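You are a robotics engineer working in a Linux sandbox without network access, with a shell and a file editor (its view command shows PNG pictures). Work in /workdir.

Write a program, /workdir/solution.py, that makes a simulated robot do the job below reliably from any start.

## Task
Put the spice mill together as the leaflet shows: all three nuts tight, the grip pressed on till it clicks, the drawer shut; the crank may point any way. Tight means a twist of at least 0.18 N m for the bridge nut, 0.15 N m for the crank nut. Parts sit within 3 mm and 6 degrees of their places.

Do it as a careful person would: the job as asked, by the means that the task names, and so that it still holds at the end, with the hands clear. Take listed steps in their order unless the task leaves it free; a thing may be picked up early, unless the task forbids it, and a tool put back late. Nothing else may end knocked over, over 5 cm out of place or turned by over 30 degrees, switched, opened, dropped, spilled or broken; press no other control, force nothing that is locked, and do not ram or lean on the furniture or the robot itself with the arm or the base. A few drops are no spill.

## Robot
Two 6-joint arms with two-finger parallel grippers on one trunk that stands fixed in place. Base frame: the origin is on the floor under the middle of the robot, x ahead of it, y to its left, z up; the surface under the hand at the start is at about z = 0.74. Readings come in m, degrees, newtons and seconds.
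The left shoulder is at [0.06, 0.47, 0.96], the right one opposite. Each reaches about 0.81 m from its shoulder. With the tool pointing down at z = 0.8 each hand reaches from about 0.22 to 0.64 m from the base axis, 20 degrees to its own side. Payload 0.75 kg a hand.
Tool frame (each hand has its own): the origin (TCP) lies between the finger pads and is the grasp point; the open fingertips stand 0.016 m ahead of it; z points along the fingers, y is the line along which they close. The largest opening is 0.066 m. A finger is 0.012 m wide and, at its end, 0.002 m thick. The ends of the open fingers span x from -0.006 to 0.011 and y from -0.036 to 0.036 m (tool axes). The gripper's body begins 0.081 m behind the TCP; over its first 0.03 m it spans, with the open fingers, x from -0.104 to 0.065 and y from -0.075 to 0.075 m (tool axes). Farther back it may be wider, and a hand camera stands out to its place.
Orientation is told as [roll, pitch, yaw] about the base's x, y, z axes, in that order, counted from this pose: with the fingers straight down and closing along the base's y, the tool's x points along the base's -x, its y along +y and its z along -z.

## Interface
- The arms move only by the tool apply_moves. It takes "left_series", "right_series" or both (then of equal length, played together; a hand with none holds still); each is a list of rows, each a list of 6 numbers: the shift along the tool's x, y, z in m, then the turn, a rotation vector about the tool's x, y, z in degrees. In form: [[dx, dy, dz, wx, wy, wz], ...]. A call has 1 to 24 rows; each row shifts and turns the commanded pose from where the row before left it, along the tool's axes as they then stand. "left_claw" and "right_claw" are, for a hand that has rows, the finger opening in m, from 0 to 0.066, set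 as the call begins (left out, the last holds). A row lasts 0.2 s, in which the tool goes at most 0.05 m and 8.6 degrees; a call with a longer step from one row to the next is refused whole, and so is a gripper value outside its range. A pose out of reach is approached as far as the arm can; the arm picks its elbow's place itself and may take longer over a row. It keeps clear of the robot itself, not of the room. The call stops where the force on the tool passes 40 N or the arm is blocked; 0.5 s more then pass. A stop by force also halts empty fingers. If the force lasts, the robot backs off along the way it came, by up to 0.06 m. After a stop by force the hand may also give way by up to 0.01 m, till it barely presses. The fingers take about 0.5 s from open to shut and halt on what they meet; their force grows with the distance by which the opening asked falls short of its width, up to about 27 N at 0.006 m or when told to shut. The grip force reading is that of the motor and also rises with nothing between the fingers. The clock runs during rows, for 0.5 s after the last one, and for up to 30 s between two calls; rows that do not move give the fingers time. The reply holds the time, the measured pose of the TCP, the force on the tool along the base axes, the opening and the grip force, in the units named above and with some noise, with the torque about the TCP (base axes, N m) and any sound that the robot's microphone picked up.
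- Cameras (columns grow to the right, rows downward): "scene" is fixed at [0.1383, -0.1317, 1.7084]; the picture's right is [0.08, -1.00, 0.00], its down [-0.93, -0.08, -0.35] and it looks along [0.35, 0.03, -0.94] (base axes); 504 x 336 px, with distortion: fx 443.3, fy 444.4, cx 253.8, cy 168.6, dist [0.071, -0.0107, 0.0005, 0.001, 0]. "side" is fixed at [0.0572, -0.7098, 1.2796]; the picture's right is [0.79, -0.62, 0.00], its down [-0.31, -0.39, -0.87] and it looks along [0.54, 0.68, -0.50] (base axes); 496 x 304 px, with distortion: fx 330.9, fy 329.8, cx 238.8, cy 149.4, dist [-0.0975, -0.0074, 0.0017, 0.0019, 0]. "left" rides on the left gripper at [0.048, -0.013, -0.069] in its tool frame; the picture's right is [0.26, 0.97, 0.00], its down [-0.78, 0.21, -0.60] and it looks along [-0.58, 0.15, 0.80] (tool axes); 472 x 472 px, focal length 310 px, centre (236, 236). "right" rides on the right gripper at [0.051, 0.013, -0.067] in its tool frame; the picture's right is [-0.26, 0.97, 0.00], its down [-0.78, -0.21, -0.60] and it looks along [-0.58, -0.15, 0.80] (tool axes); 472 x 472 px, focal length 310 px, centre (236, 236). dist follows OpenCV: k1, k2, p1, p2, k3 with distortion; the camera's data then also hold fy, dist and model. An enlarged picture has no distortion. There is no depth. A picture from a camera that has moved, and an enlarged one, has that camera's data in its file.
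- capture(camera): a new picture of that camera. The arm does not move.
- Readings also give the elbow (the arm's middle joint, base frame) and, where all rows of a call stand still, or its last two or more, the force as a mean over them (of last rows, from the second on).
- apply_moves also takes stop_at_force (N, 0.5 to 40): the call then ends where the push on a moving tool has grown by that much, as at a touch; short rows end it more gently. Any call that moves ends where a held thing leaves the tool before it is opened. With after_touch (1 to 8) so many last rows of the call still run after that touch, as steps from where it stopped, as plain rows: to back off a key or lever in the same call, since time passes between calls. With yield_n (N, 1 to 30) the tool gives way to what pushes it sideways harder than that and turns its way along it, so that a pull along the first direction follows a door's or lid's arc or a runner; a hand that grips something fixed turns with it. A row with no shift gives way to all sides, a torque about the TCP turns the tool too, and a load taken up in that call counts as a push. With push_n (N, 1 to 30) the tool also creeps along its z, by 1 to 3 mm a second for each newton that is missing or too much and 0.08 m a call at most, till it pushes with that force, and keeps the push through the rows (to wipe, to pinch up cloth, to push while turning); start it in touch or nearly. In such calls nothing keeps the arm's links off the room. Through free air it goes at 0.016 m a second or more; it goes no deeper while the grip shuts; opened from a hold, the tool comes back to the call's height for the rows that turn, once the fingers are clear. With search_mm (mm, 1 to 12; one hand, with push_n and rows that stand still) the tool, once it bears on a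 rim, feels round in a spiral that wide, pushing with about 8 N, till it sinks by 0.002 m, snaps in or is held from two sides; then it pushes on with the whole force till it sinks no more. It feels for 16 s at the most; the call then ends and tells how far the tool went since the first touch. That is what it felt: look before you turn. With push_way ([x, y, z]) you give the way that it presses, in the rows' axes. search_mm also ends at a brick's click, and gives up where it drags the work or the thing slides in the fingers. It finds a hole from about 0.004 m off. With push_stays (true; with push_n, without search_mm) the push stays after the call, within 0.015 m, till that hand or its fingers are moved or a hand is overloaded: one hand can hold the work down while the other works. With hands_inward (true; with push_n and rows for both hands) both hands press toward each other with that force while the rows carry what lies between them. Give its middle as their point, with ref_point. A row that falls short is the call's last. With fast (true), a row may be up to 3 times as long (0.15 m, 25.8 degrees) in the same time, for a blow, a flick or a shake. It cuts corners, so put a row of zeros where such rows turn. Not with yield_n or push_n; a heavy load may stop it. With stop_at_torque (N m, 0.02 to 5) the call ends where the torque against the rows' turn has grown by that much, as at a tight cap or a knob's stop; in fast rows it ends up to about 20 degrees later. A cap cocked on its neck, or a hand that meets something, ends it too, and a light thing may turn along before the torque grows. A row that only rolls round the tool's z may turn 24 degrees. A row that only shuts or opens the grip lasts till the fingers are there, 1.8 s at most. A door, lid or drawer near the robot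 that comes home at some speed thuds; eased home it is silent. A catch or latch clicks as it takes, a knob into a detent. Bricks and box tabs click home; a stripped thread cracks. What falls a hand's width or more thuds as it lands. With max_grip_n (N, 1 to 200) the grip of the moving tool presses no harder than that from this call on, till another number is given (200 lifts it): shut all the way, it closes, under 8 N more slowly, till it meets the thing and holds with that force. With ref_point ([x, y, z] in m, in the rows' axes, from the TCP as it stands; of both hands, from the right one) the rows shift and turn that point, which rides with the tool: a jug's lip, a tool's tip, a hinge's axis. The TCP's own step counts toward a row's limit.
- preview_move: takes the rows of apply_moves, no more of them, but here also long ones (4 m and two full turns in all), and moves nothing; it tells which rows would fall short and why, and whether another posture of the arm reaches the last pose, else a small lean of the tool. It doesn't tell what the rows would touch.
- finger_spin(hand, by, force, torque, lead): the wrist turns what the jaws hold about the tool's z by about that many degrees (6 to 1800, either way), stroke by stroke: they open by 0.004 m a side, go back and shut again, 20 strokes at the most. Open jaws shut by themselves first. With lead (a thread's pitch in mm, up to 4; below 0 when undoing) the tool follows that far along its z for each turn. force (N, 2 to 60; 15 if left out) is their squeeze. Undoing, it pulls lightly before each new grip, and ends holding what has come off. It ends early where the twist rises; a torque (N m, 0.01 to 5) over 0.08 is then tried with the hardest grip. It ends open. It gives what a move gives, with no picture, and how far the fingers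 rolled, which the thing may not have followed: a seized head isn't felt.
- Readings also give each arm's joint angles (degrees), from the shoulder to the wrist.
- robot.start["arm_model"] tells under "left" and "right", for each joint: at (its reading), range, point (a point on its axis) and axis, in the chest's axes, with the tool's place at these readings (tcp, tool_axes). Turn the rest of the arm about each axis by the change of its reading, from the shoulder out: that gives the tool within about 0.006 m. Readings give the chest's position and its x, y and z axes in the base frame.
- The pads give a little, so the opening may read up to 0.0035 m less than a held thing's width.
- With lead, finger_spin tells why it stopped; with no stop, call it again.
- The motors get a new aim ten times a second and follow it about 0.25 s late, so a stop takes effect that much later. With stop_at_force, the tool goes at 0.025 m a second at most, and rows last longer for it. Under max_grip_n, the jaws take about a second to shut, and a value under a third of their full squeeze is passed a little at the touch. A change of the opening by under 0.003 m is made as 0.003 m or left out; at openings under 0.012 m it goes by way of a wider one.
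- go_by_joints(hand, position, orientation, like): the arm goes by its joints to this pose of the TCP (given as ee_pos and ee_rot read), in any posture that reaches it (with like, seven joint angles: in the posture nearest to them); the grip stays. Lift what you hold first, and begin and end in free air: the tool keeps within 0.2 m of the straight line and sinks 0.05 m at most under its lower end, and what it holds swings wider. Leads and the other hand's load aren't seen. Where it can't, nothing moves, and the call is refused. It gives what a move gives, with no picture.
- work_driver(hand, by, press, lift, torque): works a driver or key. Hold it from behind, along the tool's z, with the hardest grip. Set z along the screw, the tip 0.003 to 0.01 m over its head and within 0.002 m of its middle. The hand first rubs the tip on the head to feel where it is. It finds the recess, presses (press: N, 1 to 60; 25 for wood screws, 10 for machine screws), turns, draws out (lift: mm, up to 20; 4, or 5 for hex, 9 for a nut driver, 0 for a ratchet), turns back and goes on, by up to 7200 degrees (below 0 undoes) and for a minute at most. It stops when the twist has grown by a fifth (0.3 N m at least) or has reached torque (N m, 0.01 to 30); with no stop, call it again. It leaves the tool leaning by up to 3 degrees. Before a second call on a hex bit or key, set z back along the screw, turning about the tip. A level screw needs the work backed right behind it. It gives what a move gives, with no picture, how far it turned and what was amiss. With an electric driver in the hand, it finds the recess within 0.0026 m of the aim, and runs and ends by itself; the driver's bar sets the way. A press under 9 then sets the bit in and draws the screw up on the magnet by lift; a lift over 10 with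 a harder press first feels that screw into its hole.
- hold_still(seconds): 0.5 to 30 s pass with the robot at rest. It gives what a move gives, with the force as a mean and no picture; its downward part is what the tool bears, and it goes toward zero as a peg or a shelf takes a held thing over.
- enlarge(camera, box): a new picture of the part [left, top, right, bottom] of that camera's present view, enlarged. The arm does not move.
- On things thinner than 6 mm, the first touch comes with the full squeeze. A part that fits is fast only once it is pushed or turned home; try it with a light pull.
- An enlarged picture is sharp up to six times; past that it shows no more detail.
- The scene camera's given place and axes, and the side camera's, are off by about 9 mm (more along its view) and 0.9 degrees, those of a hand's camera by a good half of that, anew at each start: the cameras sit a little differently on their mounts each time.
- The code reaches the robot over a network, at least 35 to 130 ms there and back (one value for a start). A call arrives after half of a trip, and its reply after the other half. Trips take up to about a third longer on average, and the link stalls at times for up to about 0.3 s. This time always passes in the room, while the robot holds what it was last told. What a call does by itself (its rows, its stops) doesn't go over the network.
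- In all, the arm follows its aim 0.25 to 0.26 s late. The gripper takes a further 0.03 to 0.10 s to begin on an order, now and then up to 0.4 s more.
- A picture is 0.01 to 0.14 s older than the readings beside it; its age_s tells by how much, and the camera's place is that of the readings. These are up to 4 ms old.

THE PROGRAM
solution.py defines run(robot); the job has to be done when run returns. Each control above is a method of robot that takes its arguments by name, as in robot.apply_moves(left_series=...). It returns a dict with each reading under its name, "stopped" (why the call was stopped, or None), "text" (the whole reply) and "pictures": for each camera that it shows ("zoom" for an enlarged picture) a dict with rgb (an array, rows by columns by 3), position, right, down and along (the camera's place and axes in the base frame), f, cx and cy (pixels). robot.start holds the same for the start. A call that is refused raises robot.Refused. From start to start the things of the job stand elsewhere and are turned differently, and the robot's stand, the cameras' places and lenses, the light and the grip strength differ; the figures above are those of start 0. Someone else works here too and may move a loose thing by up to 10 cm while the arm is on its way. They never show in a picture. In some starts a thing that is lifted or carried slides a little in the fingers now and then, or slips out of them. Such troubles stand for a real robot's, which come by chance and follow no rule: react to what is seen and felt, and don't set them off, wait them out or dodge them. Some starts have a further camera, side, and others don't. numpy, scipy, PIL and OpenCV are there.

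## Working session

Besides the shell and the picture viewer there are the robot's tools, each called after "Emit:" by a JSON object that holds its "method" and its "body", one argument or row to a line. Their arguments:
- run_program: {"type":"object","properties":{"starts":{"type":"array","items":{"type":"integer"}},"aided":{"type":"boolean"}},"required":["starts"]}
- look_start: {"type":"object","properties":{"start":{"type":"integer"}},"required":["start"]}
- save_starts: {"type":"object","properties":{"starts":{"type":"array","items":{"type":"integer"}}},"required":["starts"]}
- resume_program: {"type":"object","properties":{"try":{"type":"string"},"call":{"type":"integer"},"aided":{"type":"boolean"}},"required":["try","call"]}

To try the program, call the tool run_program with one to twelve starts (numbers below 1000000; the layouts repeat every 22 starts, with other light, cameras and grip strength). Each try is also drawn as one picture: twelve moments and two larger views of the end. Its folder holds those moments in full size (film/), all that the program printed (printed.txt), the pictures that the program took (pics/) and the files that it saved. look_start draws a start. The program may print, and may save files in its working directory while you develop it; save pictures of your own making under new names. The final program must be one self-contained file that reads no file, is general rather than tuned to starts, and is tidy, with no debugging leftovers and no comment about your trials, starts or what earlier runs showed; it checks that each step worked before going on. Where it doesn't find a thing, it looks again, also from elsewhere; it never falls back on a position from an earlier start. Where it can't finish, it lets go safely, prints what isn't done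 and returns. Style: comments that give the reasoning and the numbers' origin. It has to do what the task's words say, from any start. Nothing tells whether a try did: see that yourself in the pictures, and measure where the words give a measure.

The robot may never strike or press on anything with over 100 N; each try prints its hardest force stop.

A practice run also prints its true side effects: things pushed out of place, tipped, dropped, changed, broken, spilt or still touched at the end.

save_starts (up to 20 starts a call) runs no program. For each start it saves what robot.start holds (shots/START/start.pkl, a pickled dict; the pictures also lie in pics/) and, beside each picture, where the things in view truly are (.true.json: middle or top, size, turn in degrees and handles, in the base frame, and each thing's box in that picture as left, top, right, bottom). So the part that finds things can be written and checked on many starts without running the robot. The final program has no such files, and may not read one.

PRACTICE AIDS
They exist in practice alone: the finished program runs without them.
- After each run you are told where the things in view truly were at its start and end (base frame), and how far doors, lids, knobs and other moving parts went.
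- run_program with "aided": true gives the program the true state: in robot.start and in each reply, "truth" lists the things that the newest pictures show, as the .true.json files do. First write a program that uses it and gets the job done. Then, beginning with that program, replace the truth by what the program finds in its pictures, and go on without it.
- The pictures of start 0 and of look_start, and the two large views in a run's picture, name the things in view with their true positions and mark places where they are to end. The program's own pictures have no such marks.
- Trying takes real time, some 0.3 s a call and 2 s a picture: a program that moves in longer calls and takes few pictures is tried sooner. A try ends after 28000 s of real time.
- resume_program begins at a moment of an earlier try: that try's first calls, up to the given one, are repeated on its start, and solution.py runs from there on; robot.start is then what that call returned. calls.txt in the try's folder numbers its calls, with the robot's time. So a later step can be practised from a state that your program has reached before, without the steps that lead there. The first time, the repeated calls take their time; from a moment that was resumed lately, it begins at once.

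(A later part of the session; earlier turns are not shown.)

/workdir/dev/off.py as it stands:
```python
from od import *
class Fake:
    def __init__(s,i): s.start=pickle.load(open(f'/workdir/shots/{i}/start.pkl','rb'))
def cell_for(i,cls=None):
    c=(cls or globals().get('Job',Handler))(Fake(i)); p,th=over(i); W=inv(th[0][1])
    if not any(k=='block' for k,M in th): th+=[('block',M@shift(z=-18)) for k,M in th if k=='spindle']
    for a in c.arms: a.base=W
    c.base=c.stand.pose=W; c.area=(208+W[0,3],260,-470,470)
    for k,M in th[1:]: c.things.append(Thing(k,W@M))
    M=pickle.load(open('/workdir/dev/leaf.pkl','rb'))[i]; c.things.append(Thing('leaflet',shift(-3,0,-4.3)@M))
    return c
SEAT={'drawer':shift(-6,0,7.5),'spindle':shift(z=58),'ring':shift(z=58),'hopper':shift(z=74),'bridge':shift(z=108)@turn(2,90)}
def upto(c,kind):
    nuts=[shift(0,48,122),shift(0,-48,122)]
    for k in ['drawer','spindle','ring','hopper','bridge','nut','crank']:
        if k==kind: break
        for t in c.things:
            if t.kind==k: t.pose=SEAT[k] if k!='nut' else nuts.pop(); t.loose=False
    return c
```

```bash
cd /workdir; cat src/80_steps.py
```

```text
# ---------------------------------------------------------------------------------------------------------------
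# Work at the mill: fitting a part into its place and turning nuts
# ---------------------------------------------------------------------------------------------------------------

class Way:
    """How a part goes down onto its seat, by its heights above that.

    It comes in at rise, can catch at the entries, and is lowered to depth; it may stay slack higher than that.
    Where it catches, it is moved about by up to feel.
    """

    def __init__(self, rise, entries, depth, slack=3.0, feel=4.0):
        self.rise, self.entries, self.depth, self.slack, self.feel = rise, entries, depth, slack, feel


SPINDLE_STEP = 36       # how far above its seat the bridge meets the flat step under the spindle's thread
WAYS = {
    'spindle': Way(33, (11,), 1.5, feel=0),     # its pivot meets the recess's floor; moved about, it would only swing
    'ring': Way(112, (16,), 9),                 # the fingertips near the top plate; it slides down the rest
    'hopper': Way(96, (10,), 1.5, feel=0),      # it goes over the ring; held by its thin wall, it would swing too
    'bridge': Way(61, (55.5, SPINDLE_STEP, 22), 1.5),       # the spindle's tip, its step, the studs
    'nut': Way(16, (8,), 2, 8, 2.5),            # a nut comes to rest on its thread, just under the entry
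    'crank': Way(27, (19.5,), 1.5),
    'cap': Way(16, (7.5,), 1.5, 8, 2.5),
    'grip': Way(24, (15.5,), 0, 5, 0),          # feeling about would only drag the crank along
}
THREADED = 'nut', 'cap'
PITCH, THREAD = 1.0, 6.1        # of all three nuts, and how far they go from taking the thread to their seats
FIRST_TURN = 32


class Fitter(Porter):
    def see_against_mill(self, arm, thing, sigma, tilts=(), **options):
        """Where the mill is by this arm's reckoning here and now, and a fit of a part on it in the same picture."""
        view = arm.look()
        mill = self.see_mill(arm, view=view)
        mill = np.eye(4) if mill is None else mill
        if thing is self.mill:
            return mill, None
        others = [(t.shape, t.pose if arm.held and t is arm.held[0] else mill @ t.pose)
                  for t in self.things if t.shape and t is not thing]
        turns = {'cap': (-20, 0, 20), 'crank': (-8, -4, 0, 4, 8)}.get(thing.kind, (0,))
        guesses = [mill @ turn(2, a) @ thing.pose for a in turns]
        guesses += [mill @ shift(*thing.pose[:3, 3] + (0, 0, tilt / 2)) @ turn(2, a) @ turn(1, tilt) @ turn(2, -a)
                    @ pose(thing.pose[:3, :3]) for tilt in tilts for a in range(0, 360, 30)]
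        return mill, locate(view, thing.shape, mill @ thing.pose, sigma, others=others, guesses=guesses, **options)

    def see_fitted(self, arm, thing, sigma, **options):
        """A fit of a part on the mill, free of the arm's errors."""
        mill, found = self.see_against_mill(arm, thing, sigma, **options)
        found.pose = inv(mill) @ found.pose
        return found

    def align(self, arm, support):
        """Notes how far the mill, or a part on it, is seen off its place by this arm's reckoning here and now."""
        sigma = (0.4, 0.4, 0.4, 0.6, 0.6, 0.1) if support.kind == 'spindle' else (1.5, 1.5, 0.7, 0.3, 0.3, 2.5)
        self.seen, found = self.see_against_mill(arm, support, sigma, reach=4 if support.kind == 'spindle' else 10)
        if found and found.score > 0.3:
            self.seen = found.pose @ inv(support.pose)

    def insert(self, hold, support):
        """Lowers the held part onto its seat.  Where it is held up, it is lifted and aimed anew."""
        arm, thing = hold.arm, hold.arm.held[0]
        way, self.seen = WAYS[thing.kind], np.eye(4)

        def tool(height):
            return self.seen @ shift(z=height) @ hold.pose @ inv(arm.held[1])

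        def followed(goal):
            """Whether the part went down with the hand, rather than turning or sliding in the fingers."""
            self.see_held(arm)
            off = gap(self.seen @ shift(z=goal) @ hold.pose, arm.pose @ arm.held[1])
            print('  FOLLOWED', off)
            return off[2] < way.slack + 2 and norm(off[:2]) < 6 and norm(off[3:5]) < 7

        def pass_entry(entry, goal):
            self.lower(arm, tool(entry + 9), step=10)
            for attempt in range(6 if way.feel else 10):
                self.align(arm, support)
                self.see_held(arm)
                if arm.margin(tool(goal)) < -7:         # it has turned too far in the fingers
                    break
                # The pictures' error comes back at each look, so later attempts aim a little beside.
                self.seen = shift(*apply(turn(2, 137 * attempt), (0.75 * max(attempt - 1, 0) ** 0.5, 0, 0))) @ self.seen
                self.lower(arm, tool(entry + 4), step=3, feel=0)
                if (arm.pose - tool(entry))[2, 3] > -1:
                    arm.settle(tool(entry + 2.5), 0.5, 3, np.inf, 6)
                free, axis = entry - goal - 2, self.seen if thing.kind == 'bridge' else None
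                if thing.kind == 'bridge' and abs(goal + self.lower(arm, tool(goal), free, 3, 0) - SPINDLE_STEP) < 3:
                    self.sweep(arm, tool(goal))
                left = self.lower(arm, tool(goal), free, 3, way.feel, axis)
                print('  LEFT', thing.kind, entry, round(left, 1), gap(tool(goal), arm.pose))
                if left < way.slack and (self.take_thread(arm) if thing.kind in THREADED else followed(goal)):
                    return True
                self.lift(arm, max((tool(entry + 10) - arm.pose)[2, 3], 8))
                if arm.margin(tool(goal)) > -7:
                    arm.line(arm.leant(shift(z=max((arm.pose - tool(0))[2, 3], entry + 6)) @ tool(0)), 5)

        self.travel(arm, self.raised(arm, tool(way.rise), 22))
        try:
            arm.line(tool(way.rise + 10), 6)
            if all(pass_entry(e, way.depth if e == way.entries[-1] else e - 5) for e in way.entries):
                return
            self.lift(arm, (tool(way.rise + 10) - arm.pose)[2, 3])
        except Trouble as trouble:
            # What slips out here may well have dropped into its place.
            arm.jaws(hold.grasp.opening)
            self.withdraw(arm)
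            seat = shift(z=THREAD * (thing.kind in THREADED)) @ hold.pose
            raise Trouble(str(trouble), None if self.see_seated(arm, thing, seat) > 0.5 else thing) from None
        raise Trouble(f'the {thing.kind} did not go into its place')

    def sweep(self, arm, P):
        """Works the bridge over the spindle's step, on which it rests, and comes back to above a pose.

        The loose spindle just leans along, by up to 15 mm.  Only beyond that does the bridge slide, first till
        the thread nestles against the hole's wall, and on the way back from there across the hole's middle.
        """
        start = arm.pose
        across = turn(2, heading(start[:3, 3] - arm.shoulder))[:3, 1]       # this way the hand keeps its height
        for way in (across, -across, across):
            for _ in range(16):
                gone = (arm.pose - start)[:3, 3]
                if gone[2] < -4 or gone @ way > 20 or (gone @ way > 12 and arm.force @ way < -4.5):
                    break
                arm.line(shift(*6 * way - (0, 0, 2 * (arm.force[2] < 4))) @ arm.pose, 2.5)
                print('    sweep', gap(start, arm.pose), arm.force)
        arm.ease()
        arm.settle(P, 1.5, np.inf, np.inf)

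    def take_thread(self, arm):
        """Gives the held nut its first turn, and tells whether it has taken the thread.  A pull would lift the spindle."""
        start, (nut, held) = arm.pose, arm.held
        axis = shift(*(start @ held)[:3, 3])
        arm.follow([axis @ turn(2, -a) @ inv(axis) @ start for a in np.linspace(0, FIRST_TURN, 9)[1:]])
        drift = (arm.pose @ held - axis)[:3, 3]
        print('    first turn', drift, arm.force)
        return self.caught(arm) if nut.kind == 'nut' else norm(drift[:2]) < 2.5 and drift[2] > -3.5

    def caught(self, arm):
        """Whether the held part is fast, so that a light pull doesn't lift it."""
        start, pulled = arm.pose, 0
        while arm.force[2] > -6 and pulled < 60:
            arm.line(shift(z=10) @ arm.pose, 5)
            pulled += 10
            print('    pull', gap(start, arm.pose), arm.force)
            if (arm.pose - start)[2, 3] > 4.5:
                return False
        arm.line(shift(z=-pulled) @ arm.pose, 8)
        return True

    def see_seated(self, arm, thing, seat):
        """Looks whether a part is on its seat; one that is clearly seen off it stays loose.  Gives the fit's score."""
        thing.pose = seat
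        spin = {'crank': 5, 'bridge': 3, 'cap': 20}.get(thing.kind, 0.1)
        found = self.see_fitted(arm, thing, (1, 1, 3, 2, 2, spin))
        if found.score < 0.5:
            found = self.see_fitted(arm, thing, (6, 6, 6, 12, 12, spin), tilts=(7, 14, 21), reach=10, keep=6)
        if found.score < 0.5:
            found = self.see_fitted(arm, thing, (20, 20, 10, 12, 12, 3 * spin), reach=45)
        off = gap(seat, found.pose)
        print('  SEATED', thing.kind, round(found.score, 2), found.count, off)
        thing.loose = found.score > 0.5 and (norm(off[:3]) > 3.5 or norm(off[3:5]) > 7)
        if thing.loose:
            thing.pose = found.pose
        return found.score

    def release(self, hold, seat):
        """Lets go of a part on the mill, and checks that it sits."""
        arm, thing = hold.arm, hold.arm.held[0]
        self.let_go(arm, min(hold.grasp.opening, hold.grasp.width + 10))
        self.see_seated(arm, thing, seat)
        if thing.loose:
            raise Trouble(f'the {thing.kind} sits askew')

    def stroke(self, hold, torque, fast, press):
        """Shuts the fingers on a nut and turns it down.  Gives the angle, and whether the twist rose to torque."""
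        arm, axis = hold.arm, self.seen @ hold.pose
        start = arm.pose
        angles = np.linspace(0, hold.stroke, int(hold.stroke / (15 if fast else 7.5)) + 2)[1:]
        # Three rows stand still while the fingers shut.
        arm.follow([start] * 3 + [axis @ turn(2, -a) @ shift(z=-press) @ inv(axis) @ start for a in angles], 0,
                   fast=fast, stop_at_torque=torque)
        print('    stroke', gap(start, arm.pose)[5].round(), arm.force, arm.torque, round(arm.width, 1))
        if arm.width < hold.grasp.width - 8:
            return 0.0, False
        return -gap(start, arm.pose)[5], 'torque' in (arm.reply['stopped'] or '')

    def swing_back(self, hold, height):
        """Opens the fingers and takes them back to where a stroke begins, on a nut at a height above its seat."""
        arm, axis = hold.arm, self.seen @ hold.pose
        arm.ease()

        def tool(angle, lift):
            return axis @ turn(2, angle) @ shift(z=height + lift) @ hold.grasp.pose @ SHALLOW

        angle = wrap(heading((inv(axis) @ arm.pose)[:2, 1])) - 90
        # The shoulder's friction can let the hand sag by 15 mm on the way, so it goes back that much higher.
        path = [tool(a, 14) for a in np.linspace(angle, 0, int(-angle / 15) + 2)]
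        arm.follow([arm.pose] * 3 + path + [tool(0, lift) for lift in (8, 3, 0)], hold.grasp.opening, fast=True)
        arm.settle(tool(0, 0), 2.5, 3, 3)

    def screw(self, hold, nut, torque=None, press=0):
        """Turns a nut down stroke by stroke, till the twist reaches torque; without one, to just above its seat."""
        arm, seat = hold.arm, pose(None, hold.pose[:3, 3])
        height, stops, low = (nut.pose - seat)[2, 3], 0, 0
        for n in range(int(2.5 * THREAD / PITCH * 360 / hold.stroke) + 10):
            # Weak fingers slip before the twist is reached; then it comes down, but not under the task's figure.
            asked = max((torque or 0) - max(low - 1200, 0) / 4000, 0.16)
            angle, stopped = self.stroke(hold, asked, low == 0, press)
            height -= PITCH * angle / 360
            self.swing_back(hold, max(height, 0))
            nut.pose = shift(z=max(height, 0)) @ seat
            if n % 4 == 0 or stopped or angle == 0:
                found = self.see_fitted(arm, nut, (0.7, 0.7, 2, 0.5, 0.5, 20 if nut.kind == 'cap' else 0.1))
                print('  HEIGHT', nut.kind, n, round(height, 2), round(found.score, 2), gap(seat, found.pose)[:3], stopped, round(angle), low)
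                # Counting turns is the finer measure; the picture tells when the nut hasn't followed the fingers.
                if found.score > 0.5 and abs((found.pose - seat)[2, 3] - 1 - height) > 3:
                    height = (found.pose - seat)[2, 3] - 1
                elif found.score <= 0.5 and angle == 0:
                    raise Trouble(f'the {nut.kind} fell off its thread', nut)
            low += angle * (height < 1)
            stops = (stops + 1) * stopped
            if height < 3 and (stops >= 2 if torque else stopped or height < 0.8):
                nut.pose = seat
                return self.withdraw(arm)
            if stops > 3:
                break
        raise Trouble(f'the {nut.kind} did not go down')

    def start_nut(self, hold, support):
        """Sets the held nut on its thread, where it stays from then on."""
        nut = hold.arm.held[0]
        self.insert(hold, support)
        nut.pose, nut.loose, hold.arm.held = shift(z=THREAD - PITCH * FIRST_TURN / 360) @ hold.pose, False, None
        self.swing_back(hold, THREAD)
        return nut

    def reach_nut(self, nut, seat, arms):
        """Brings open fingers to a nut that is on its thread; gives the hold for turning it."""
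        room = self.room(nut)
        hold = min((hold_for_turning(seat, arm, grasp, room) for arm in arms for grasp in grasps_for(nut.kind)),
                   key=lambda h: h.cost + h.grasp.cost)
        if hold.cost == np.inf:
            raise Trouble(f'no hand can turn the {nut.kind}')
        P = shift(z=(nut.pose - seat)[2, 3]) @ hold.pose @ hold.grasp.pose @ SHALLOW
        self.travel(hold.arm, shift(z=24) @ P, hold.grasp.opening)
        self.align(hold.arm, self.mill)
        self.lower(hold.arm, self.seen @ P, step=6)
        hold.arm.settle(self.seen @ P, 2, 2, 2)
        return hold

    def teamwork(self, M):
        """With the crank at a pose: a hold that steadies it and leaves the other hand most room to turn the cap.

        The open fingers stand astride the crank's end, which keeps it from turning but leaves it free to rise.
        """
        fixed = [t for t in self.things if t.kind not in ('crank', 'cap')]
        best = Hold(np.inf, None, None, M)
        for holder in self.arms:
            for tilt in (76, 68, 60, 52, 45):
                grasp = pinch((62, 0, 3), 180, tilt, 14, spare=12)
                P = M @ grasp.pose
                hold = easiest(holder, grasp, Room(fixed), grasp.opening, [(M, [P, shift(z=35) @ P])])
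                if hold.cost + 0.4 < best.cost:
                    room = Room([*fixed, Thing('crank', M), Thing('hand', P)])
                    hold.cost += min(hold_for_turning(CAP_SEAT, self.other(holder), g, room).cost + g.cost
                                     for g in grasps_for('cap'))
                    best = min(best, hold, key=lambda h: h.cost)
        return best

    def find_crank(self, crank):
        """Finds which way the crank points, for a touch is enough to turn it."""
        # Seen from the scene camera, the crank stands out over the mat beyond the mill.
        corners = level(oblong(-90, 90, -90, 90), CRANK_SEAT[2, 3])
        corners -= (corners - self.scene[:3, 3]) * corners[:, 2:] / (corners[:, 2:] - self.scene[2, 3])
        view, others = self.overview(corners[:, :2]), self.scenery(crank)
        guess = max((CRANK_SEAT @ turn(2, a) for a in range(0, 360, 4)),
                    key=lambda M: view.slide(crank.shape, M, 5, others)[0])
        found = locate(view, crank.shape, guess, (2, 2, 2, 1, 3, 4), others=others)
        print('  CRANK', round(found.score, 2), to_vector(found.pose))
        if found.score > 0.35:
            crank.pose = CRANK_SEAT @ turn(2, heading(found.pose[:2, 0]))

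    def steady(self, crank, hold):
        """Puts a hand astride the crank and brings it to the hold's heading.  The hand stays, in the other's way."""
        arm = hold.arm
        self.travel(arm, shift(z=45) @ crank.pose @ hold.grasp.pose, 40)
        arm.line(shift(z=32) @ crank.pose @ hold.grasp.pose, 6)
        crank.pose = crank.pose @ SAGGING
        found = self.see_fitted(arm, crank, (2, 2, 2, 1, 3, 5))
        print('  CRANK', round(found.score, 2), to_vector(found.pose))
        crank.pose = CRANK_SEAT @ turn(2, heading((found if found.score > 0.4 else crank).pose[:2, 0]))
        self.lower(arm, crank.pose @ hold.grasp.pose, step=8)
        arm.jaws(hold.grasp.opening)
        arm.settle(hold.pose @ hold.grasp.pose, 2, 3, 3)
        crank.pose = hold.pose
        self.things.append(Thing('hand', arm.pose))

    def push(self, arm, P, step=5.0):
        """Moves the hand toward the mill's back, to a pose or till something holds it.  Gives the way left."""
        lag = 0.0
        while True:
            start = arm.pose
            way = gap(start, P)
            left = way[0]
            print('    push', gap(P, arm.pose), round(lag, 1), arm.force)
            if left < 1 or lag > 14:
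                arm.line(shift(-lag) @ start, 6)
                return left
            way *= 1 if lag < 7 else 0
            way[0] = min(step, left + 0.5)
            # Raising the hand would first wind up the shoulder's friction, and then lift it too far.
            way[2] = 0 if arm.bearing else min(way[2], 0)
            arm.line(arm.leant(moved(start, way)), step / 2.5)
            lag = max(lag + way[0] - (arm.pose - start)[0, 3], 0)
```

```bash
cd /workdir; ls runs/049_start45 | grep -v -E "^[dvt][0-9]{4}" ; sed -n 520,526p runs/049_start45/calls.txt | cut -c1-300; tail -5 runs/049_start45/printed.txt | cut -c1-250; grep -h -o "passed its limit at [0-9]* N" runs/04*/moves.txt | sort | uniq -c; grep -c "passed its limit" runs/04[1-39]*/moves.txt; grep -B12 -A14 "! 523" runs/049_start45/printed.txt | cut -c1-150
```

```text
calls.txt
ck_0.pkl
ck_1.pkl
ck_10.pkl
ck_11.pkl
ck_2.pkl
ck_3.pkl
ck_4.pkl
ck_5.pkl
ck_6.pkl
ck_7.pkl
ck_8.pkl
ck_9.pkl
film
film.png
moves.txt
pics
printed.txt
solution.py
520 668.6 s capture
521 668.9 s enlarge
522 670.3 s apply_moves
523 671.6 s apply_moves
524 673.6 s apply_moves
525 674.6 s apply_moves
526 675.8 s apply_moves
survey grip 0.55 [ 118.32 -470.83    0.      0.      0.      0.07]
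inspect grip 0.07 [  55.41 -464.      7.74  -13.32   74.36   17.29]
Trying to press the grip on: the grip is not where it seemed to be.
GAVE UP press the grip on
END t 1681.8 calls 1105 wall 1485
     12 passed its limit at 40 N
      2 passed its limit at 41 N
      2 passed its limit at 46 N
runs/041_start14/moves.txt:0
runs/041_start25/moves.txt:0
runs/041_start26/moves.txt:0
runs/041_start28/moves.txt:0
runs/042_start22/moves.txt:0
runs/042_start23/moves.txt:4
runs/042_start28/moves.txt:0
runs/042_start32/moves.txt:0
runs/043_start23/moves.txt:0
runs/043_start28/moves.txt:0
runs/043_start32/moves.txt:0
runs/043_start34/moves.txt:0
runs/049_start30/moves.txt:1
runs/049_start45/moves.txt:2
runs/049_start54/moves.txt:0
runs/049_start56/moves.txt:0
PLAN nut left 0.1 1.2 [-4.5   0.   18.79] 30 [  0.    48.   122.     0.     0.     6.11]
   see 498 nut 0.82 n269 d [-0.59 -0.03  2.55  0.09 -0.02  0.  ]
   see 500 nut 0.87 n375 d [ 0.15 -0.56  2.66  0.03 -0.06  0.  ]
before [ 0.29  0.62 -1.16  0.27 -0.01 -0.06]
width 24.5 [ 0.11  1.33 -1.46  0.35  0.05 -0.06]
   see 514 nut 0.86 n377 d [ 0.39  0.88 -0.04  0.26 -0.34  0.32]
   see 514 nut 0.86 n377 d [ 0.39  0.88 -0.04  0.26 -0.34  0.28]
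    sink [ 0.54  0.5  -1.03 -0.04 -0.05  0.14] 0 [-0.2  0.1  0.5]
   see 520 mill 0.91 n75 d [-0.21 -0.33  0.14  0.06  0.23  0.05]
   see 521 nut 0.86 n376 d [-0.03  0.02 -0.04  0.01  0.02 -0.31]
   see 521 nut 0.86 n376 d [-0.03  0.02 -0.04  0.01  0.02 -0.31]
    sink [-0.63  2.51 -2.76  0.47  0.14 -0.02] 0 [-1.2  2.4 -0.2]
   ! 523 {'stopped': 'stopped in row 2 (left hand): the force on the tool passed its limit at 40 N (the readings are from after the stop); the command
   ! 524 {'stopped': 'stopped in row 4 (left hand): the force on the tool passed its limit at 40 N (the readings are from after the stop); the command
    sink [-0.19 -0.57  6.63 -0.34 -0.08  0.33] 2.2 [-0.5 -0.2 -1.4]
    sink [-0.19 -0.57  6.53 -0.34 -0.08  0.33] 5.1 [0.6 0.2 0. ]
    sink [-0.55 -0.54  5.62 -0.29  0.13  0.49] 7.2 [-2.4  3.1 -0.9]
    sink [-0.56 -0.54  5.52 -0.29  0.13  0.49] 10.1 [-1.9  1.7  3.2]
    sink [-0.46 -0.6   5.44 -0.18 -0.06  0.62] 13.0 [-4.3  3.6  7.6]
    wiggle [-0.42 -0.68  5.32  0.07  0.28  0.2 ] 12.9 [-6.1  5.1  7.1]
  LEFT nut 8 5.3 [-0.42 -0.68  5.32  0.07  0.28  0.2 ]
    first turn [ 0.01  0.57 -0.04] [-6.3  5.6 12.1]
    pull [-0.16  0.28  0.17  0.01  0.22 -0.13] [ 0.8 -1.   0.6]
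    pull [-0.47  0.71  0.43  0.02  0.65 -0.08] [ 12.2 -10.7 -17.2]
    stroke -132.0 [-3.6  0.6  0.8] [-0.28 -0.28  0.05] 24.3
   see 541 mill 0.95 n66 d [ 0.54 -0.07 -0.54 -0.07 -0.1  -0.02]
   see 541 nut 0.85 n99 d [-0.22 -0.25  1.29  0.03  0.08  0.  ]
```

```bash
cd /workdir; sed -n 1,175p src/30_arm.py
```

```text
# ---------------------------------------------------------------------------------------------------------------
# The arms.  The links' lengths and the joints' ranges are those of robot.start["arm_model"].
# ---------------------------------------------------------------------------------------------------------------

SHOULDERS = {'left': np.array([60, 470, 960.0]), 'right': np.array([60, -470, 960.0])}
UPPER_ARM, ELBOW_KINK, FOREARM, HAND = np.hypot(60, 300), np.degrees(np.arctan2(60, 300)), 300, 200
# The ranges less a margin for sag and corrections; elbow and wrist also keep away from straight.
LOWEST, HIGHEST = np.array([-120, -95, 28, -150, 14, -168]), np.array([120, 67, 165, 150, 122, 168])
OPEN = 66
GENTLY = 15         # newtons: well over what the joints' friction reads as


def forward(q, side):
    """The pose that the robot reads at joint angles q, in its base frame."""
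    return (shift(*SHOULDERS[side]) @ turn(2, q[0]) @ turn(1, q[1]) @ shift(60, 0, 300) @ turn(1, q[2])
            @ shift(z=FOREARM) @ turn(2, q[3]) @ turn(1, q[4]) @ turn(2, q[5]) @ shift(z=HAND))


def inverse(M, side):
    """The joint angles for such a pose, elbow up; the elbow is straight where the pose is out of reach."""
    wrist = M[:3, 3] - HAND * M[:3, 2] - SHOULDERS[side]
    bend = np.arccos(np.clip((wrist @ wrist - UPPER_ARM ** 2 - FOREARM ** 2) / (2 * UPPER_ARM * FOREARM), -1, 1))
    q1, q3 = heading(wrist), np.degrees(bend) + ELBOW_KINK
    q2 = (heading((wrist[2], norm(wrist[:2]))) - ELBOW_KINK
          - heading((UPPER_ARM + FOREARM * np.cos(bend), FOREARM * np.sin(bend))))
    W = (turn(2, q1) @ turn(1, q2 + q3)).T @ pose(M[:3, :3])
    return np.array([q1, q2, q3, heading(W[:2, 2]), slant(W), heading((-W[2, 0], W[2, 1]))])


class Arm:
    """One arm with its gripper and camera.

    The true tool pose is base @ forward(read angles + offsets) @ tool; calibration finds all three.  Moves are
    always counted from the pose that is read, so whatever the last move fell short by is made up in the next.
    """

    def __init__(self, robot, side):
        self.robot, self.side = robot, side
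        self.base, self.offsets, self.tool = np.eye(4), np.zeros(6), np.eye(4)
        self.held, self.hold, self.heard = None, None, ''       # held is a part and its pose in the tool's frame
        self.take(robot.start)
        self.mount = inv(self.reading) @ camera_pose(robot.start['pictures'][side])
        self.eye = self.mount
        self.lens = robot.start['pictures'][side]

    def take(self, reply):
        R = Rotation.from_euler('xyz', reply[self.side + '_ee_rot'], degrees=True).as_matrix() @ np.diag([-1, 1, -1])
        self.reading = pose(R, np.array(reply[self.side + '_ee_pos']) * 1e3)
        self.width = reply[self.side + '_gripper_width'] * 1e3
        self.force = np.array(reply[self.side + '_ft_force'], float)
        self.torque = np.array(reply[self.side + '_wrist_torque'], float)
        self.reply = reply
        self.heard += reply.get('heard') or ''

    def pose_at(self, q):
        return self.base @ forward(q + self.offsets, self.side) @ self.tool

    def joints_for(self, P):
        return inverse(inv(self.base) @ P @ inv(self.tool), self.side) - self.offsets

    @property
    def joints(self):
        return inverse(self.reading, self.side)

    @property
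    def pose(self):
        return self.pose_at(self.joints)

    @property
    def shoulder(self):
        return apply(self.base, SHOULDERS[self.side])

    def margin(self, P):
        """How many degrees the joints have to spare at a pose."""
        q = self.joints_for(P)
        return min((q - LOWEST).min(), (HIGHEST - q).min())

    def strain(self, P):
        """Grows as the elbow straightens: a step outward then also moves the hand up or down, by up to seven times."""
        return max(1 / np.sin(np.radians(max(self.joints_for(P)[2] - ELBOW_KINK, 5)) / 2) / 3 - 0.7, 0)

    def play(self, readings, claw=None, **options):
        """Moves through poses as the robot would read them.  Tells whether the move ran to its end."""
        for first in range(0, len(readings), 24):
            last, rows = self.reading, []
            for M in readings[first:first + 24]:
                row = to_vector(inv(last) @ M)
                # What the arm lags by comes on top of the first row, which must stay within a row's limits.
                row /= max(1, max(norm(row[:3]) / 48, norm(row[3:]) / 8.4) / (3 if options.get('fast') else 1))
                rows.append([float(v) for v in (*row[:3] / 1e3, *row[3:])])
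                last = last @ from_vector(row)
            order = {self.side + '_series': rows, **options}
            if claw is not None:
                order[self.side + '_claw'] = float(np.clip(claw, 0, OPEN)) / 1e3
            self.take(self.robot.apply_moves(**order))
            if self.held and (self.width < 0.4 * self.hold.grasp.width or 'left the tool' in str(self.reply['stopped'])):
                (thing, held), self.held = self.held, None
                thing.pose = self.pose @ held
                raise Trouble(f'the {thing.kind} slipped out of the fingers', thing)
            if self.reply['stopped']:
                return False
        return True

    def follow(self, poses, claw=None, **options):
        return self.play([forward(self.joints_for(P), self.side) for P in poses], claw, **options)

    def line(self, P, step=12.0, claw=None, **options):
        """Goes straight to a pose in rows of about step."""
        start = self.pose
        way = gap(start, P)
        n = int(max(norm(way[:3]) / step, norm(way[3:]) / min(step, 6))) + 1
        return self.follow([moved(start, way * (i + 1) / n) for i in range(n)], claw, **options)

    def swing(self, q, claw=None):
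        """Goes to joint angles, turning all joints evenly; it starts and ends softly."""
        start = self.joints
        probe = [forward(start + (q - start) * t, self.side) for t in np.linspace(0, 1, 9)]
        ways = np.array([gap(a, b) for a, b in zip(probe, probe[1:])])
        n = int(8 * max(norm(ways[:, :3], axis=1).max() / 40, norm(ways[:, 3:], axis=1).max() / 7)) + 3
        speed = np.r_[0.3, np.ones(n - 2), 0.3]
        return self.play([forward(start + (q - start) * t, self.side) for t in np.cumsum(speed) / speed.sum()], claw)

    @property
    def overstretched(self):
        """Whether the elbow has gone through straight; it can't fold from there."""
        return self.reply[self.side + '_joint angles'][3] < ELBOW_KINK + 1

    def jump(self, q):
        """Goes to joint angles by the robot's own way, which also brings an overstretched elbow back."""
        M, mirror = forward(q, self.side), -1 if self.side == 'left' else 1
        angles = Rotation.from_matrix(M[:3, :3] @ np.diag([-1, 1, -1])).as_euler('xyz', degrees=True)
        like = np.insert(q * (mirror, 1, 1, mirror, 1, mirror), 2, 0)
        self.take(self.robot.go_by_joints(hand=self.side, position=list(M[:3, 3] / 1e3), orientation=list(angles),
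                                          like=list(like)))

    def jaws(self, width, **options):
        self.play([self.reading] * 2, width, **options)

    @property
    def focus(self):
        """What has to be put in place, in the tool's frame: the held part, or else the tool."""
        return self.held[1] if self.held else np.eye(4)

    @property
    def grasp(self):
        """How the held part really sits in the fingers."""
        return Grasp(inv(self.held[1]), self.hold.grasp.width, self.hold.grasp.opening, 0)

    def leant(self, P):
        """A pose nearby, leant about the focus by up to 1.5 degrees so that a nearly straight elbow need hardly move."""
        now, then = (apply(M, (0, 0, -HAND)) - self.shoulder for M in (self.pose, P))
        axis = np.cross(then + self.shoulder - (P @ self.focus)[:3, 3], then / norm(then))
        angle = np.degrees((norm(now) - norm(then)) / norm(axis)) * self.strain(P) / (self.strain(P) + 0.3)
        return moved(P @ self.focus, np.r_[0, 0, 0, axis / norm(axis) * np.clip(angle, -1.5, 1.5)]) @ inv(self.focus)

    def settle(self, P, within=0.6, above=1.5, below=1.5, tries=8):
        """Creeps to a pose through the joints' friction.  It nears the height from above, where the lag is least."""
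        for _ in range(tries):
            way = gap(self.pose @ self.focus, P @ self.focus)
            if -above < way[2] < below:
                if norm(way[:2]) < within and norm(way[3:]) < 0.7 + min(self.strain(P), 1):
                    break
                way[2] = 0
            way[2] *= 0.7 if way[2] < 0 else 1.3
            aim = self.leant(moved(self.pose @ self.focus, way) @ inv(self.focus))
            if not self.line(aim, 2, stop_at_force=GENTLY) or norm(self.force) > GENTLY:
                break

    def nod(self, depth):
        """Aims lower with the shoulder alone.  Till that overcomes its friction, the hand then stays where it is."""
        reach = norm((self.pose[:3, 3] - self.shoulder)[:2])
        self.play([forward(self.joints + (0, np.degrees(depth / reach) * k, 0, 0, 0, 0), self.side) for k in (0.5, 1)])

    @property
    def bearing(self):
```

```bash
cd /workdir; awk '$1>=1040 && $1<=1056' runs/049_start56/moves.txt | cut -c1-420; grep -E "====|Trying|GAVE|PLAN|TEAMS|CRANK|SEATED|  !" runs/049_start56/printed.txt | sed -n '/STEP 10/,$p' | cut -c1-200; ls runs/049_start56/film; sed -n 175,226p src/30_arm.py
```

```text
1040 1654.2 apply l 8 [-0.8 -1.2  0.8 -5.3  0.7 -7.7] {'fast': True, 'left_claw': 0.042} -> [0.5341, 0.0311, 0.9266] [-1.9, -29.3, -0.1] F [-0.4, 1.4, 1.0] T [0.03, 0.07, 0.0] w 0.0422 0.1 
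1041 1655.5 apply l 3 [ 3.8  1.7  3.4 -0.4  0.7  0.1] {'stop_at_force': 15} -> [0.5317, 0.0331, 0.9181] [-1.1, -28.4, 0.0] F [-3.0, 4.6, -0.7] T [-0.06, -0.04, -0.03] w 0.0422 0.1 
1043 1658.2 apply l 10 [ -4.5  -1.8 -55.5   0.1   0.    0.2] {} -> [0.5104, 0.034, 0.9497] [0.5, -27.2, -0.7] F [0.3, 0.0, -1.6] T [-0.04, -0.08, -0.04] w 0.0422 0.1 
1044 1660.8 apply l 10 [ -4.3  -1.6 -55.6   0.1   0.    0.3] {} -> [0.4949, 0.0396, 0.9882] [1.9, -26.4, -1.0] F [1.8, 0.0, -10.7] T [0.05, -0.68, -0.03] w 0.0422 0.0 
1045 1662.2 apply l 22 [ 79.2 579.2 -93.1  -3.1  24.8 -18.4] {} -> [0.5179, 0.1026, 0.9385] [8.5, -17.6, -2.2] F [-2.8, 1.9, -1.6] T [-0.03, -0.09, -0.04] w 0.0422 0.2 {'stopped': 'stopped in row 5 (left hand): the arm was blocked; the commanded pose is now the measured one', 'stopped in row 5 (left hand)': 'the arm was blocked; the commanded pose is now the measured one'}
1046 1663.3 apply r 2 [0. 0. 0. 0. 0. 0.] {'right_claw': 0.04} -> [0.4629, 0.0421, 0.9185] [10.7, -69.3, -9.4] F [-0.1, -1.4, 0.0] T [0.02, 0.06, 0.04] w 0.0397 0.1 
1047 1664.7 apply r 4 [-13.3   0.9  -4.9   0.   -0.    0. ] {} -> [0.4622, 0.0414, 0.9178] [7.7, -69.2, -6.4] F [0.5, 1.6, -2.4] T [0.0, 0.0, 0.04] w 0.0397 0.1 
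1048 1666.1 apply r 4 [-13.5   1.4  -4.2  -0.2  -0.3   1. ] {} -> [0.4631, 0.0415, 0.9302] [8.9, -69.3, -8.0] F [0.3, 0.3, -1.9] T [0.0, -0.02, 0.09] w 0.0397 0.0 
1049 1667.4 apply r 4 [-13.2   1.3  -5.   -0.5  -0.2   0.5] {} -> [0.4625, 0.0427, 0.9497] [13.1, -69.4, -11.5] F [0.6, 4.4, -0.9] T [-0.03, -0.03, -0.05] w 0.0397 0.0 
1050 1668.5 hold_ l 1 [0. 0. 0. 0. 0. 0.] {'seconds': 0.5} -> [0.5225, 0.1083, 0.9393] [8.4, -17.6, -1.4] F [0.4, -0.3, 0.5] T [0.04, 0.0, 0.01] w 0.0422 0.0 
1050 1668.5 hold_ r 1 [0. 0. 0. 0. 0. 0.] {'seconds': 0.5} -> [0.4625, 0.0426, 0.9499] [13.1, -69.4, -11.5] F [2.7, 4.0, -1.4] T [-0.03, -0.02, -0.04] w 0.0397 0.2 
1051 1673.2 apply l 21 [ 119.   522.4 -139.2    4.9   16.7  -19.2] {} -> [0.3037, 0.56, 1.1289] [-1.0, -3.3, 19.8] F [1.5, 1.2, 0.8] T [0.04, -0.05, -0.02] w 0.0422 0.0 
1052 1678.6 apply r 24 [-103.3 -618.6  148.7   31.4   61.9   -6.5] {} -> [0.3919, -0.5476, 1.1056] [-9.9, -8.4, -24.1] F [2.3, -1.2, 1.2] T [-0.04, -0.05, -0.02] w 0.0397 0.1 
1053 1680.4 apply r 6 [ 76.7 -48.2 -26.4 -10.3   5.   -4.7] {} -> [0.2979, -0.5577, 1.1316] [0.3, -3.2, -20.0] F [1.9, -0.9, -0.2] T [-0.02, -0.05, -0.02] w 0.0397 0.1 
1055 1688.9 apply l 20 [-388.5 -223.8  437.5   21.6  -21.7   95.7] {'left_claw': 0.066} -> [0.5982, 0.1441, 0.8246] [4.6, -29.2, -79.3] F [-3.5, 1.3, 0.5] T [0.0, 0.07, -0.03] w 0.066 0.0 
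1056 1689.7 apply l 1 [ 0.8  4.9  9.8 -0.5 -1.1  0.2] {} -> [0.6039, 0.1406, 0.8152] [5.3, -29.9, -79.8] F [-3.9, 1.9, -0.1] T [0.09, 0.08, -0.02] w 0.066 0.1 
==== STEP 10 put the crank on call 792 t 1216.3
  TEAMS [(105, inf), (120, np.float64(4.3)), (135, inf), (150, np.float64(4.1)), (165, np.float64(4.7)), (180, np.float64(3.0)), (-165, np.float64(3.0)), (-150, np.float64(3.2)), (-135, np.float64(4.4
PLAN crank left 0.9 0.9 [ 4.5  -0.   18.29] 30 [  0.   0. 144.   0.   0. 180.]
  SEATED crank 0.91 144 [ 0.65 -0.    1.47 -1.98  0.57 -1.54]
==== STEP 11 tighten the crank nut call 841 t 1291.8
  CRANK 0.73 [  0.22   0.55 145.25  -2.23  -0.22 178.98]
PLAN cap right 0.7 0.4 [-4.5   0.   18.79] 30 [-215.  -25.    0.    0.    0.  120.] left 0.5 2.1 [-4.5   0.   18.79] 30 [  0.     0.   156.     0.     0.    -0.64]
  CRANK 0.83 [  0.35   0.7  144.71  -8.16   0.55 178.57]
   ! 1034 {'stopped': 'stopped in row 14 (left hand): the torque grew by the amount asked; the commanded pose is now the measured one', 'stopped in row 14 (left
   ! 1039 {'stopped': 'stopped in row 7 (left hand): the torque grew by the amount asked; the commanded pose is now the measured one', 'stopped in row 7 (left h
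   ! 1045 {'stopped': 'stopped in row 5 (left hand): the arm was blocked; the commanded pose is now the measured one', 'stopped in row 5 (left hand)': 'the arm 
Trying to take a hand away: the left arm was stopped on its way: stopped in row 5 (left hand): the arm was blocked; the commanded pose is now the measured one.
==== STEP 12 press the grip on call 1050 t 1668.5
  CRANK 0.75 [  0.32  -0.16 144.4   -1.37  -0.15 174.28]
PLAN grip left 1.6 0.5 [ 6.69 -2.06 26.66] 51 [-227.22  -35.25    7.74  -88.11  -23.61 -107.35] left 0.4 0.5 [-6.89  0.   28.29] 50 [-69.65   6.97 153.7    0.     0.   -15.72]
   ! 1159 {'heard': 'snap'}
  SEATED grip 0.97 55 [ 0.64 12.8   1.5   0.67  0.83  0.  ]
00_0s.png
01_54s.png
02_108s.png
03_172s.png
04_268s.png
05_450s.png
06_617s.png
07_809s.png
08_998s.png
09_1234s.png
10_1526s.png
11_1825s.png
    def bearing(self):
        """Whether the hand presses down on something: in free air the joints' friction reads as 3 N at most."""
        return self.force[2] > 5

    def ease(self):
        """Takes the downward push off, so that the hand doesn't drop when it lets go.  It gives 1 mm for up to 1.3 N."""
        for _ in range(5):
            if self.force[2] < 3:
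                break
            self.line(shift(z=self.force[2] - 1) @ self.pose, 6)

    def fingers(self, tool, shapes=FINGER_MASKS):
        return [(shape, tool @ shift(y=side * self.width / 2)) for shape, side in zip(shapes, (1, -1))]

    def look(self, at=None, size=None):
        """A view from the hand's camera; with a point, enlarged to about size (mm) around it."""
        if at is None:
            picture = self.robot.capture(camera=self.side)['pictures'][self.side]
        else:
            whole = View(self.lens, self.pose @ self.eye)
            half = np.clip(0.5 * size * whole.f / norm(at - whole.camera[:3, 3]), 45, whole.size.min() / 2)
            u = np.clip(whole.pixels(at), half, whole.size - half)
            box = [int(v) for v in (*(u - half), *(u + half))]
            picture = self.robot.enlarge(camera=self.side, box=box)['pictures']['zoom']
        self.reading = camera_pose(picture) @ inv(self.mount)
        if self.held:
            self.held[0].pose = self.pose @ self.held[1]
        view = View(picture, self.pose @ self.eye, self.fingers(self.pose))
        view.joints = self.joints
        return view

    def find_eye(self):
        """Finds how the camera really sits on the hand, from the fingers' outlines at three openings."""
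        sights = []
        for width in (26, 45, OPEN):
            self.jaws(width)
            view = self.look()
            view.camera, view.blockers = self.mount, []
            sights += [(view, shape, offset) for shape, offset in self.fingers(np.eye(4), FINGERS)]
        # The mount can be off by 15 mm, mostly along the view, and by about half a degree; a fit draws in from 4 mm.
        starts = sorted(product(range(-15, 16, 5), range(-15, 16, 5), range(-18, 19, 6)),
                        key=lambda offset: norm(np.multiply(offset, (1, 1, 0.6))))
        best = Fit(np.eye(4), 0, 0, None)
        for offset in starts[:120]:
            found = fit(sights, shift(*self.mount[:3, :3] @ offset), np.eye(4), (5, 5, 7, 0.4, 0.4, 0.4), self.mount,
                        reaches=(30, 20, 14, 10, 6, 4, 3, 2, 2))
            best = max(best, found, key=lambda f: f.score)
            if best.score > 0.78:
                break
        self.eye = inv(best.pose) @ self.mount
        print('eye', best.score, self.eye[:3, 3])
        return best.score
```

```bash
cd /workdir; sed -n '/STEP 6/,/STEP 7/p' runs/049_start54/printed.txt | grep -v "see .* mill" | cut -c1-130 | awk 'NR<75'; cat dev/pl0.py
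```

```text
==== STEP 6 put the bridge on call 456 t 568.9
PLAN bridge right 1.4 1.2 [-46.36   0.    18.36] 45 [  0.    0.  109.5   0.    0.   90. ]
   see 460 bridge 0.90 n165 d [-0.19  0.81 -0.5   0.11 -0.24 -0.25]
   see 462 bridge 0.90 n180 d [-0.07 -0.04 -0.27  0.16 -0.28 -0.07]
before [-0.28 -0.31 -0.64 -0.09 -0.37 -0.03]
width 23.599999999999998 [-0.31 -0.18 -0.96  0.03 -0.33 -0.05]
   see 473 bridge 0.91 n142 d [-0.27  0.14  0.16 -0.08  0.48 -0.  ]
   see 473 bridge 0.91 n142 d [-0.27  0.14  0.16 -0.08  0.48 -0.  ]
    sink [ 0.49 -0.18 14.26 -0.1  -0.46  0.02] 0 [-3.8 -1.3 -0.8]
    sink [-0.27  1.47  2.74 -0.14  0.75  0.53] 0 [ 0.3  0.4 -0.8]
    sink [ -0.7    0.33 -10.83  -0.7    1.11   0.53] 0 [ 4.6  2.1 -0.7]
   see 481 bridge 0.93 n142 d [-0.05  0.14 -0.03  0.   -0.05 -0.08]
   see 481 bridge 0.93 n143 d [-0.06  0.14 -0.02  0.01 -0.05 -0.07]
    sink [-0.6   0.71  0.66 -0.53  0.88  0.38] 0 [ 4.5  2.4 -0.7]
  LEFT bridge 55.5 0.7 [-0.6   0.71  0.66 -0.53  0.88  0.38]
   see 483 bridge 0.94 n142 d [ 0.01 -0.01 -0.01 -0.02 -0.01 -0.01]
   see 483 bridge 0.94 n142 d [ 0.01 -0.01 -0.01 -0.01 -0.01 -0.01]
  FOLLOWED [-1.46  0.09  0.46 -0.59  0.87  0.38]
    sink [-0.47  1.05 -4.53 -0.46  0.63  0.83] 0 [ 5.4  2.4 -1.5]
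   see 486 bridge 0.93 n138 d [ 0.03 -0.02 -0.03 -0.04 -0.08 -0.  ]
   see 486 bridge 0.93 n138 d [ 0.03 -0.02 -0.03 -0.04 -0.08 -0.  ]
    sink [ 0.89  0.03  3.93  0.15 -0.15  0.03] 3.6 [ 0.7  1.7 -1.8]
    sink [ 1.39  0.76  4.25  0.17 -0.05 -0.34] 6.9 [ 0.4  0.3 -1.8]
    sink [ 1.15  0.53  2.28  0.05 -0.22 -0.13] 0 [ 4.5  2.2 -0.9]
    sink [ 1.12  0.66  2.37  0.15 -0.29 -0.09] 2.9 [-1.1 -1.2 -2.3]
    sink [ 1.13  0.65  2.17  0.14 -0.41  0.06] 5.7 [ 3.5  1.4 -0.7]
    sink [ 1.64  1.49  5.19  0.35 -0.24 -0.07] 11.7 [-5.7 -3.4 -0.4]
    sink [ 1.78  1.75  5.06  0.54 -0.37  0.01] 14.6 [1.8 0.3 4.1]
    sink [ 2.11  1.93  4.9   0.84 -0.39  0.03] 17.4 [ 1.  -0.3  3.4]
    sink [ 2.13  2.01  4.91  0.76 -0.15 -0.2 ] 20.4 [0.7 0.3 3.7]
    sink [ 2.21  2.23  4.89  0.86 -0.16 -0.19] 23.4 [ 0.6 -0.5  4.1]
    sink [ 3.16  2.6   3.74  1.08  0.01 -0.37] 0 [-3.1 -1.8  4.9]
    sink [ 0.03 -1.01 -6.24  0.05  0.82 -0.29] 0 [ 1.5 -0.1  5. ]
  LEFT bridge 36 -6.2 [ 0.03 -1.01 -6.24  0.05  0.82 -0.29]
   see 505 bridge 0.35 n148 d [ 0.54  1.41  0.83  4.52 -0.51 -0.42]
   see 505 bridge 0.89 n206 d [ 0.29  0.66 13.17 17.39 -1.21 -0.22]
  FOLLOWED [-0.43 -1.28  7.14 17.19 -0.34 -0.33]
   see 511 bridge 0.94 n201 d [ 0.02  0.01  0.21  0.26 -0.08 -0.05]
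   see 511 bridge 0.94 n201 d [ 0.02  0.01  0.21  0.26 -0.08 -0.05]
Trying to put the bridge on: the bridge did not go into its place.
   see 518 bridge 0.95 n199 d [-0.2  -0.11 -0.04 -0.28 -0.09  0.14]
   see 518 bridge 0.95 n199 d [-0.2  -0.12 -0.03 -0.3  -0.11  0.14]
    sink [-0.96 -2.79  9.82 -0.61  0.16  0.26] 0 [-1.2 -3.1  1. ]
    sink [-0.29 -0.27  5.06 -0.01  0.3  -0.32] 0 [-1.6 -1.6  0. ]
    sink [0.79 3.02 3.61 0.73 0.02 0.27] 0 [-0.2 -1.2 -0.1]
    sink [ 2.    1.18  1.68  0.38 -0.39 -0.2 ] 0 [ 0.1 -0.1  0. ]
    sink [ 1.19  0.15  0.87 -0.09 -0.19  0.24] 0 [ 0.2 -0.7  4.3]
PLAN bridge right 2.2 2.3 [-15.09   0.    17.54] 52 [  0.    0.  109.5   0.    0.   90. ]
   see 529 bridge 0.80 n213 d [-0.56 -0.78  0.75 -0.21 -0.07  0.06]
   see 531 bridge 0.82 n201 d [-0.14  0.3   0.95 -0.14  0.04  0.02]
before [ 0.03 -1.07 -1.55 -0.29 -0.02  0.05]
width 23.599999999999998 [-0.07 -1.07 -1.65 -0.29 -0.02  0.05]
   see 547 bridge 0.94 n173 d [ 0.62 -0.41  0.05  0.35  0.03  0.13]
   see 547 bridge 0.94 n173 d [ 0.63 -0.43  0.05  0.36  0.04  0.1 ]
    sink [ 0.68  1.02  0.64 -0.35  0.05  0.16] 0 [-1.7 -1.2 -0.2]
   see 554 bridge 0.90 n172 d [ 0.01  0.   -0.14 -0.08 -0.31 -0.01]
   see 554 bridge 0.90 n172 d [ 0.    0.   -0.14 -0.08 -0.31 -0.01]
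    sink [-0.31  1.41  1.96 -0.43 -0.05  0.67] 0 [ 1.1  0.6 -0.8]
    sink [-1.99  1.78 -9.57 -0.39  1.11  0.5 ] 0 [ 1.5  0.9 -1.4]
  LEFT bridge 55.5 -0.6 [-1.99  1.78 -0.57 -0.39  1.11  0.5 ]
   see 557 bridge 0.90 n172 d [-0.01 -0.    0.01  0.    0.04  0.  ]
   see 557 bridge 0.90 n172 d [-0.01 -0.    0.01  0.    0.04  0.  ]
  FOLLOWED [-3.17  1.14 -0.6  -0.4   1.14  0.49]
    sink [ 1.86  0.62  3.16 -0.18  0.17  0.29] 3.7 [-2.8 -0.5 -1.4]
    sink [ 2.17  1.43  5.29  0.2  -0.03  0.35] 8.8 [1.1 1.1 0.2]
    sink [1.93 1.3  4.11 0.11 0.09 0.32] 0 [-0.9 -1.1 -0.1]
    sink [ 0.82  0.35 -1.95 -0.34  0.7   0.44] 0 [-0.9 -0.6 -1.6]
   see 563 bridge 0.89 n173 d [-0.02 -0.01  0.02  0.02  0.02  0.01]
   see 563 bridge 0.89 n173 d [-0.02 -0.01  0.02  0.02  0.02  0.01]
    sink [-0.12 -0.56 -3.68 -0.61  0.83  0.71] 0 [ 2.5  0.9 -0.1]
  LEFT bridge 36 -11.5 [  0.31  -0.17 -11.46  -0.49   0.58   0.54]
   see 568 bridge 0.90 n153 d [-0.02 -0.01 -0.01 -0.02  0.02  0.01]
   see 568 bridge 0.90 n153 d [-0.02 -0.01 -0.01 -0.02  0.02  0.01]
  FOLLOWED [ -0.51  -1.01 -11.34  -0.47   0.57   0.52]
from off import *
import io,contextlib,time
class Stop(Exception): pass
class Dry(Job):
    def travel(s,*a,**k): raise Stop()
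    def park(s,arm): raise Stop()
    def insert(s,h,*a):
        if h.arm.held[0].kind!='spindle': raise Stop()
    def release(s,h,seat): t=h.arm.held[0]; t.pose=seat; t.loose=False; h.arm.held=None
    def clear(s,*a): raise Stop()
    def inspect(s,t,*a): t.sure=True
    def survey(s,*a): pass
    def attempt(s,*a): raise Stop()
    def in_place(s,k,seat): return s.fitted(k,seat)
    def find_crank(s,*a): pass
    def pick(s,thing,hold):
        thing.pose=hold.pose; hold.arm.held=thing,inv(hold.grasp.pose); hold.arm.hold=hold; hold.arm.width=hold.grasp.width
        s.line+=f' {thing.kind[:3]}:{hold.arm.side[0].upper()}{180-slant(hold.grasp.pose):.0f}:{hold.cost:.1f}'
    def set_down(s,hold):
        t=hold.arm.held[0]; t.pose=hold.pose; hold.arm.held=None; s.line+=f'>({t.middle[0]:.0f},{t.middle[1]:.0f})'
        if abs(slant(hold.pose)-RESTS[t.kind][0][0])>1:
            s.line+=f'~{slant(hold.pose):.0f}'; r=min(RESTS[t.kind],key=lambda r:abs(slant(resting(t.kind,*r))-slant(hold.pose))); t.pose=shift(*t.middle[:2])@turn(2,heading(hold.pose[:2,1])-90)@resting(t.kind,*r)
    def shove(s,t,hold,way,exp):
        s.line+=f' PUSH {t.kind}{hold.arm.side[0].upper()}{180-slant(hold.pose):.0f}:{hold.cost:.1f}({t.middle[0]:.0f},{t.middle[1]:.0f})'; t.pose=exp; s.line+=f'>({t.middle[0]:.0f},{t.middle[1]:.0f})'
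    def fetch(s,kind,leave):
        s.h=h=super().fetch(kind,leave); s.line+=f',{h.cost:.1f}'+(f'/{h.stroke}' if h.stroke else ''); return h
def dry(i,prep=None,steps=range(1,13)):
    c=cell_for(i,Dry); c.line=f'{i:2d} '; t0=time.time(); nuts=list(NUT_SEATS)
    if prep: prep(c)
    for n,(name,step) in enumerate(c.steps()):
        if n in (9,) or n not in steps: continue
        try:
            with contextlib.redirect_stdout(io.StringIO()): step()
            if n==3: c.line+='|'; continue
        except Trouble as e:
            c.line+=' XX '+str(e); kind=[0,'drawer',0,'spindle','ring','hopper','bridge','nut','nut',0,'crank','cap','grip'][n]; t=[t for t in c.things if t.kind==kind and t.loose][0]; h=None
        except Stop as e:
            if n==2: continue
            h=c.h; t=h.arm.held[0]; h.arm.held=None
        t.loose=False; t.pose=nuts.pop(0) if t.kind=='nut' else CAP_SEAT if t.kind=='cap' else SEAT.get(t.kind) if t.kind in SEAT else h.pose if h else CRANK_SEAT@turn(2,165)
        if t.kind=='crank': c.team=h.team if h else c.teamwork(t.pose); c.line+=f'@{heading(t.pose[:2,0]):.0f}'
        c.line+='|'
    print(c.line,f'{time.time()-t0:.0f}s',flush=True)
if __name__=='__main__':
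    from multiprocessing import Pool
    Pool(2).map(dry,list(map(int,sys.argv[1:])) or range(20),1)
```

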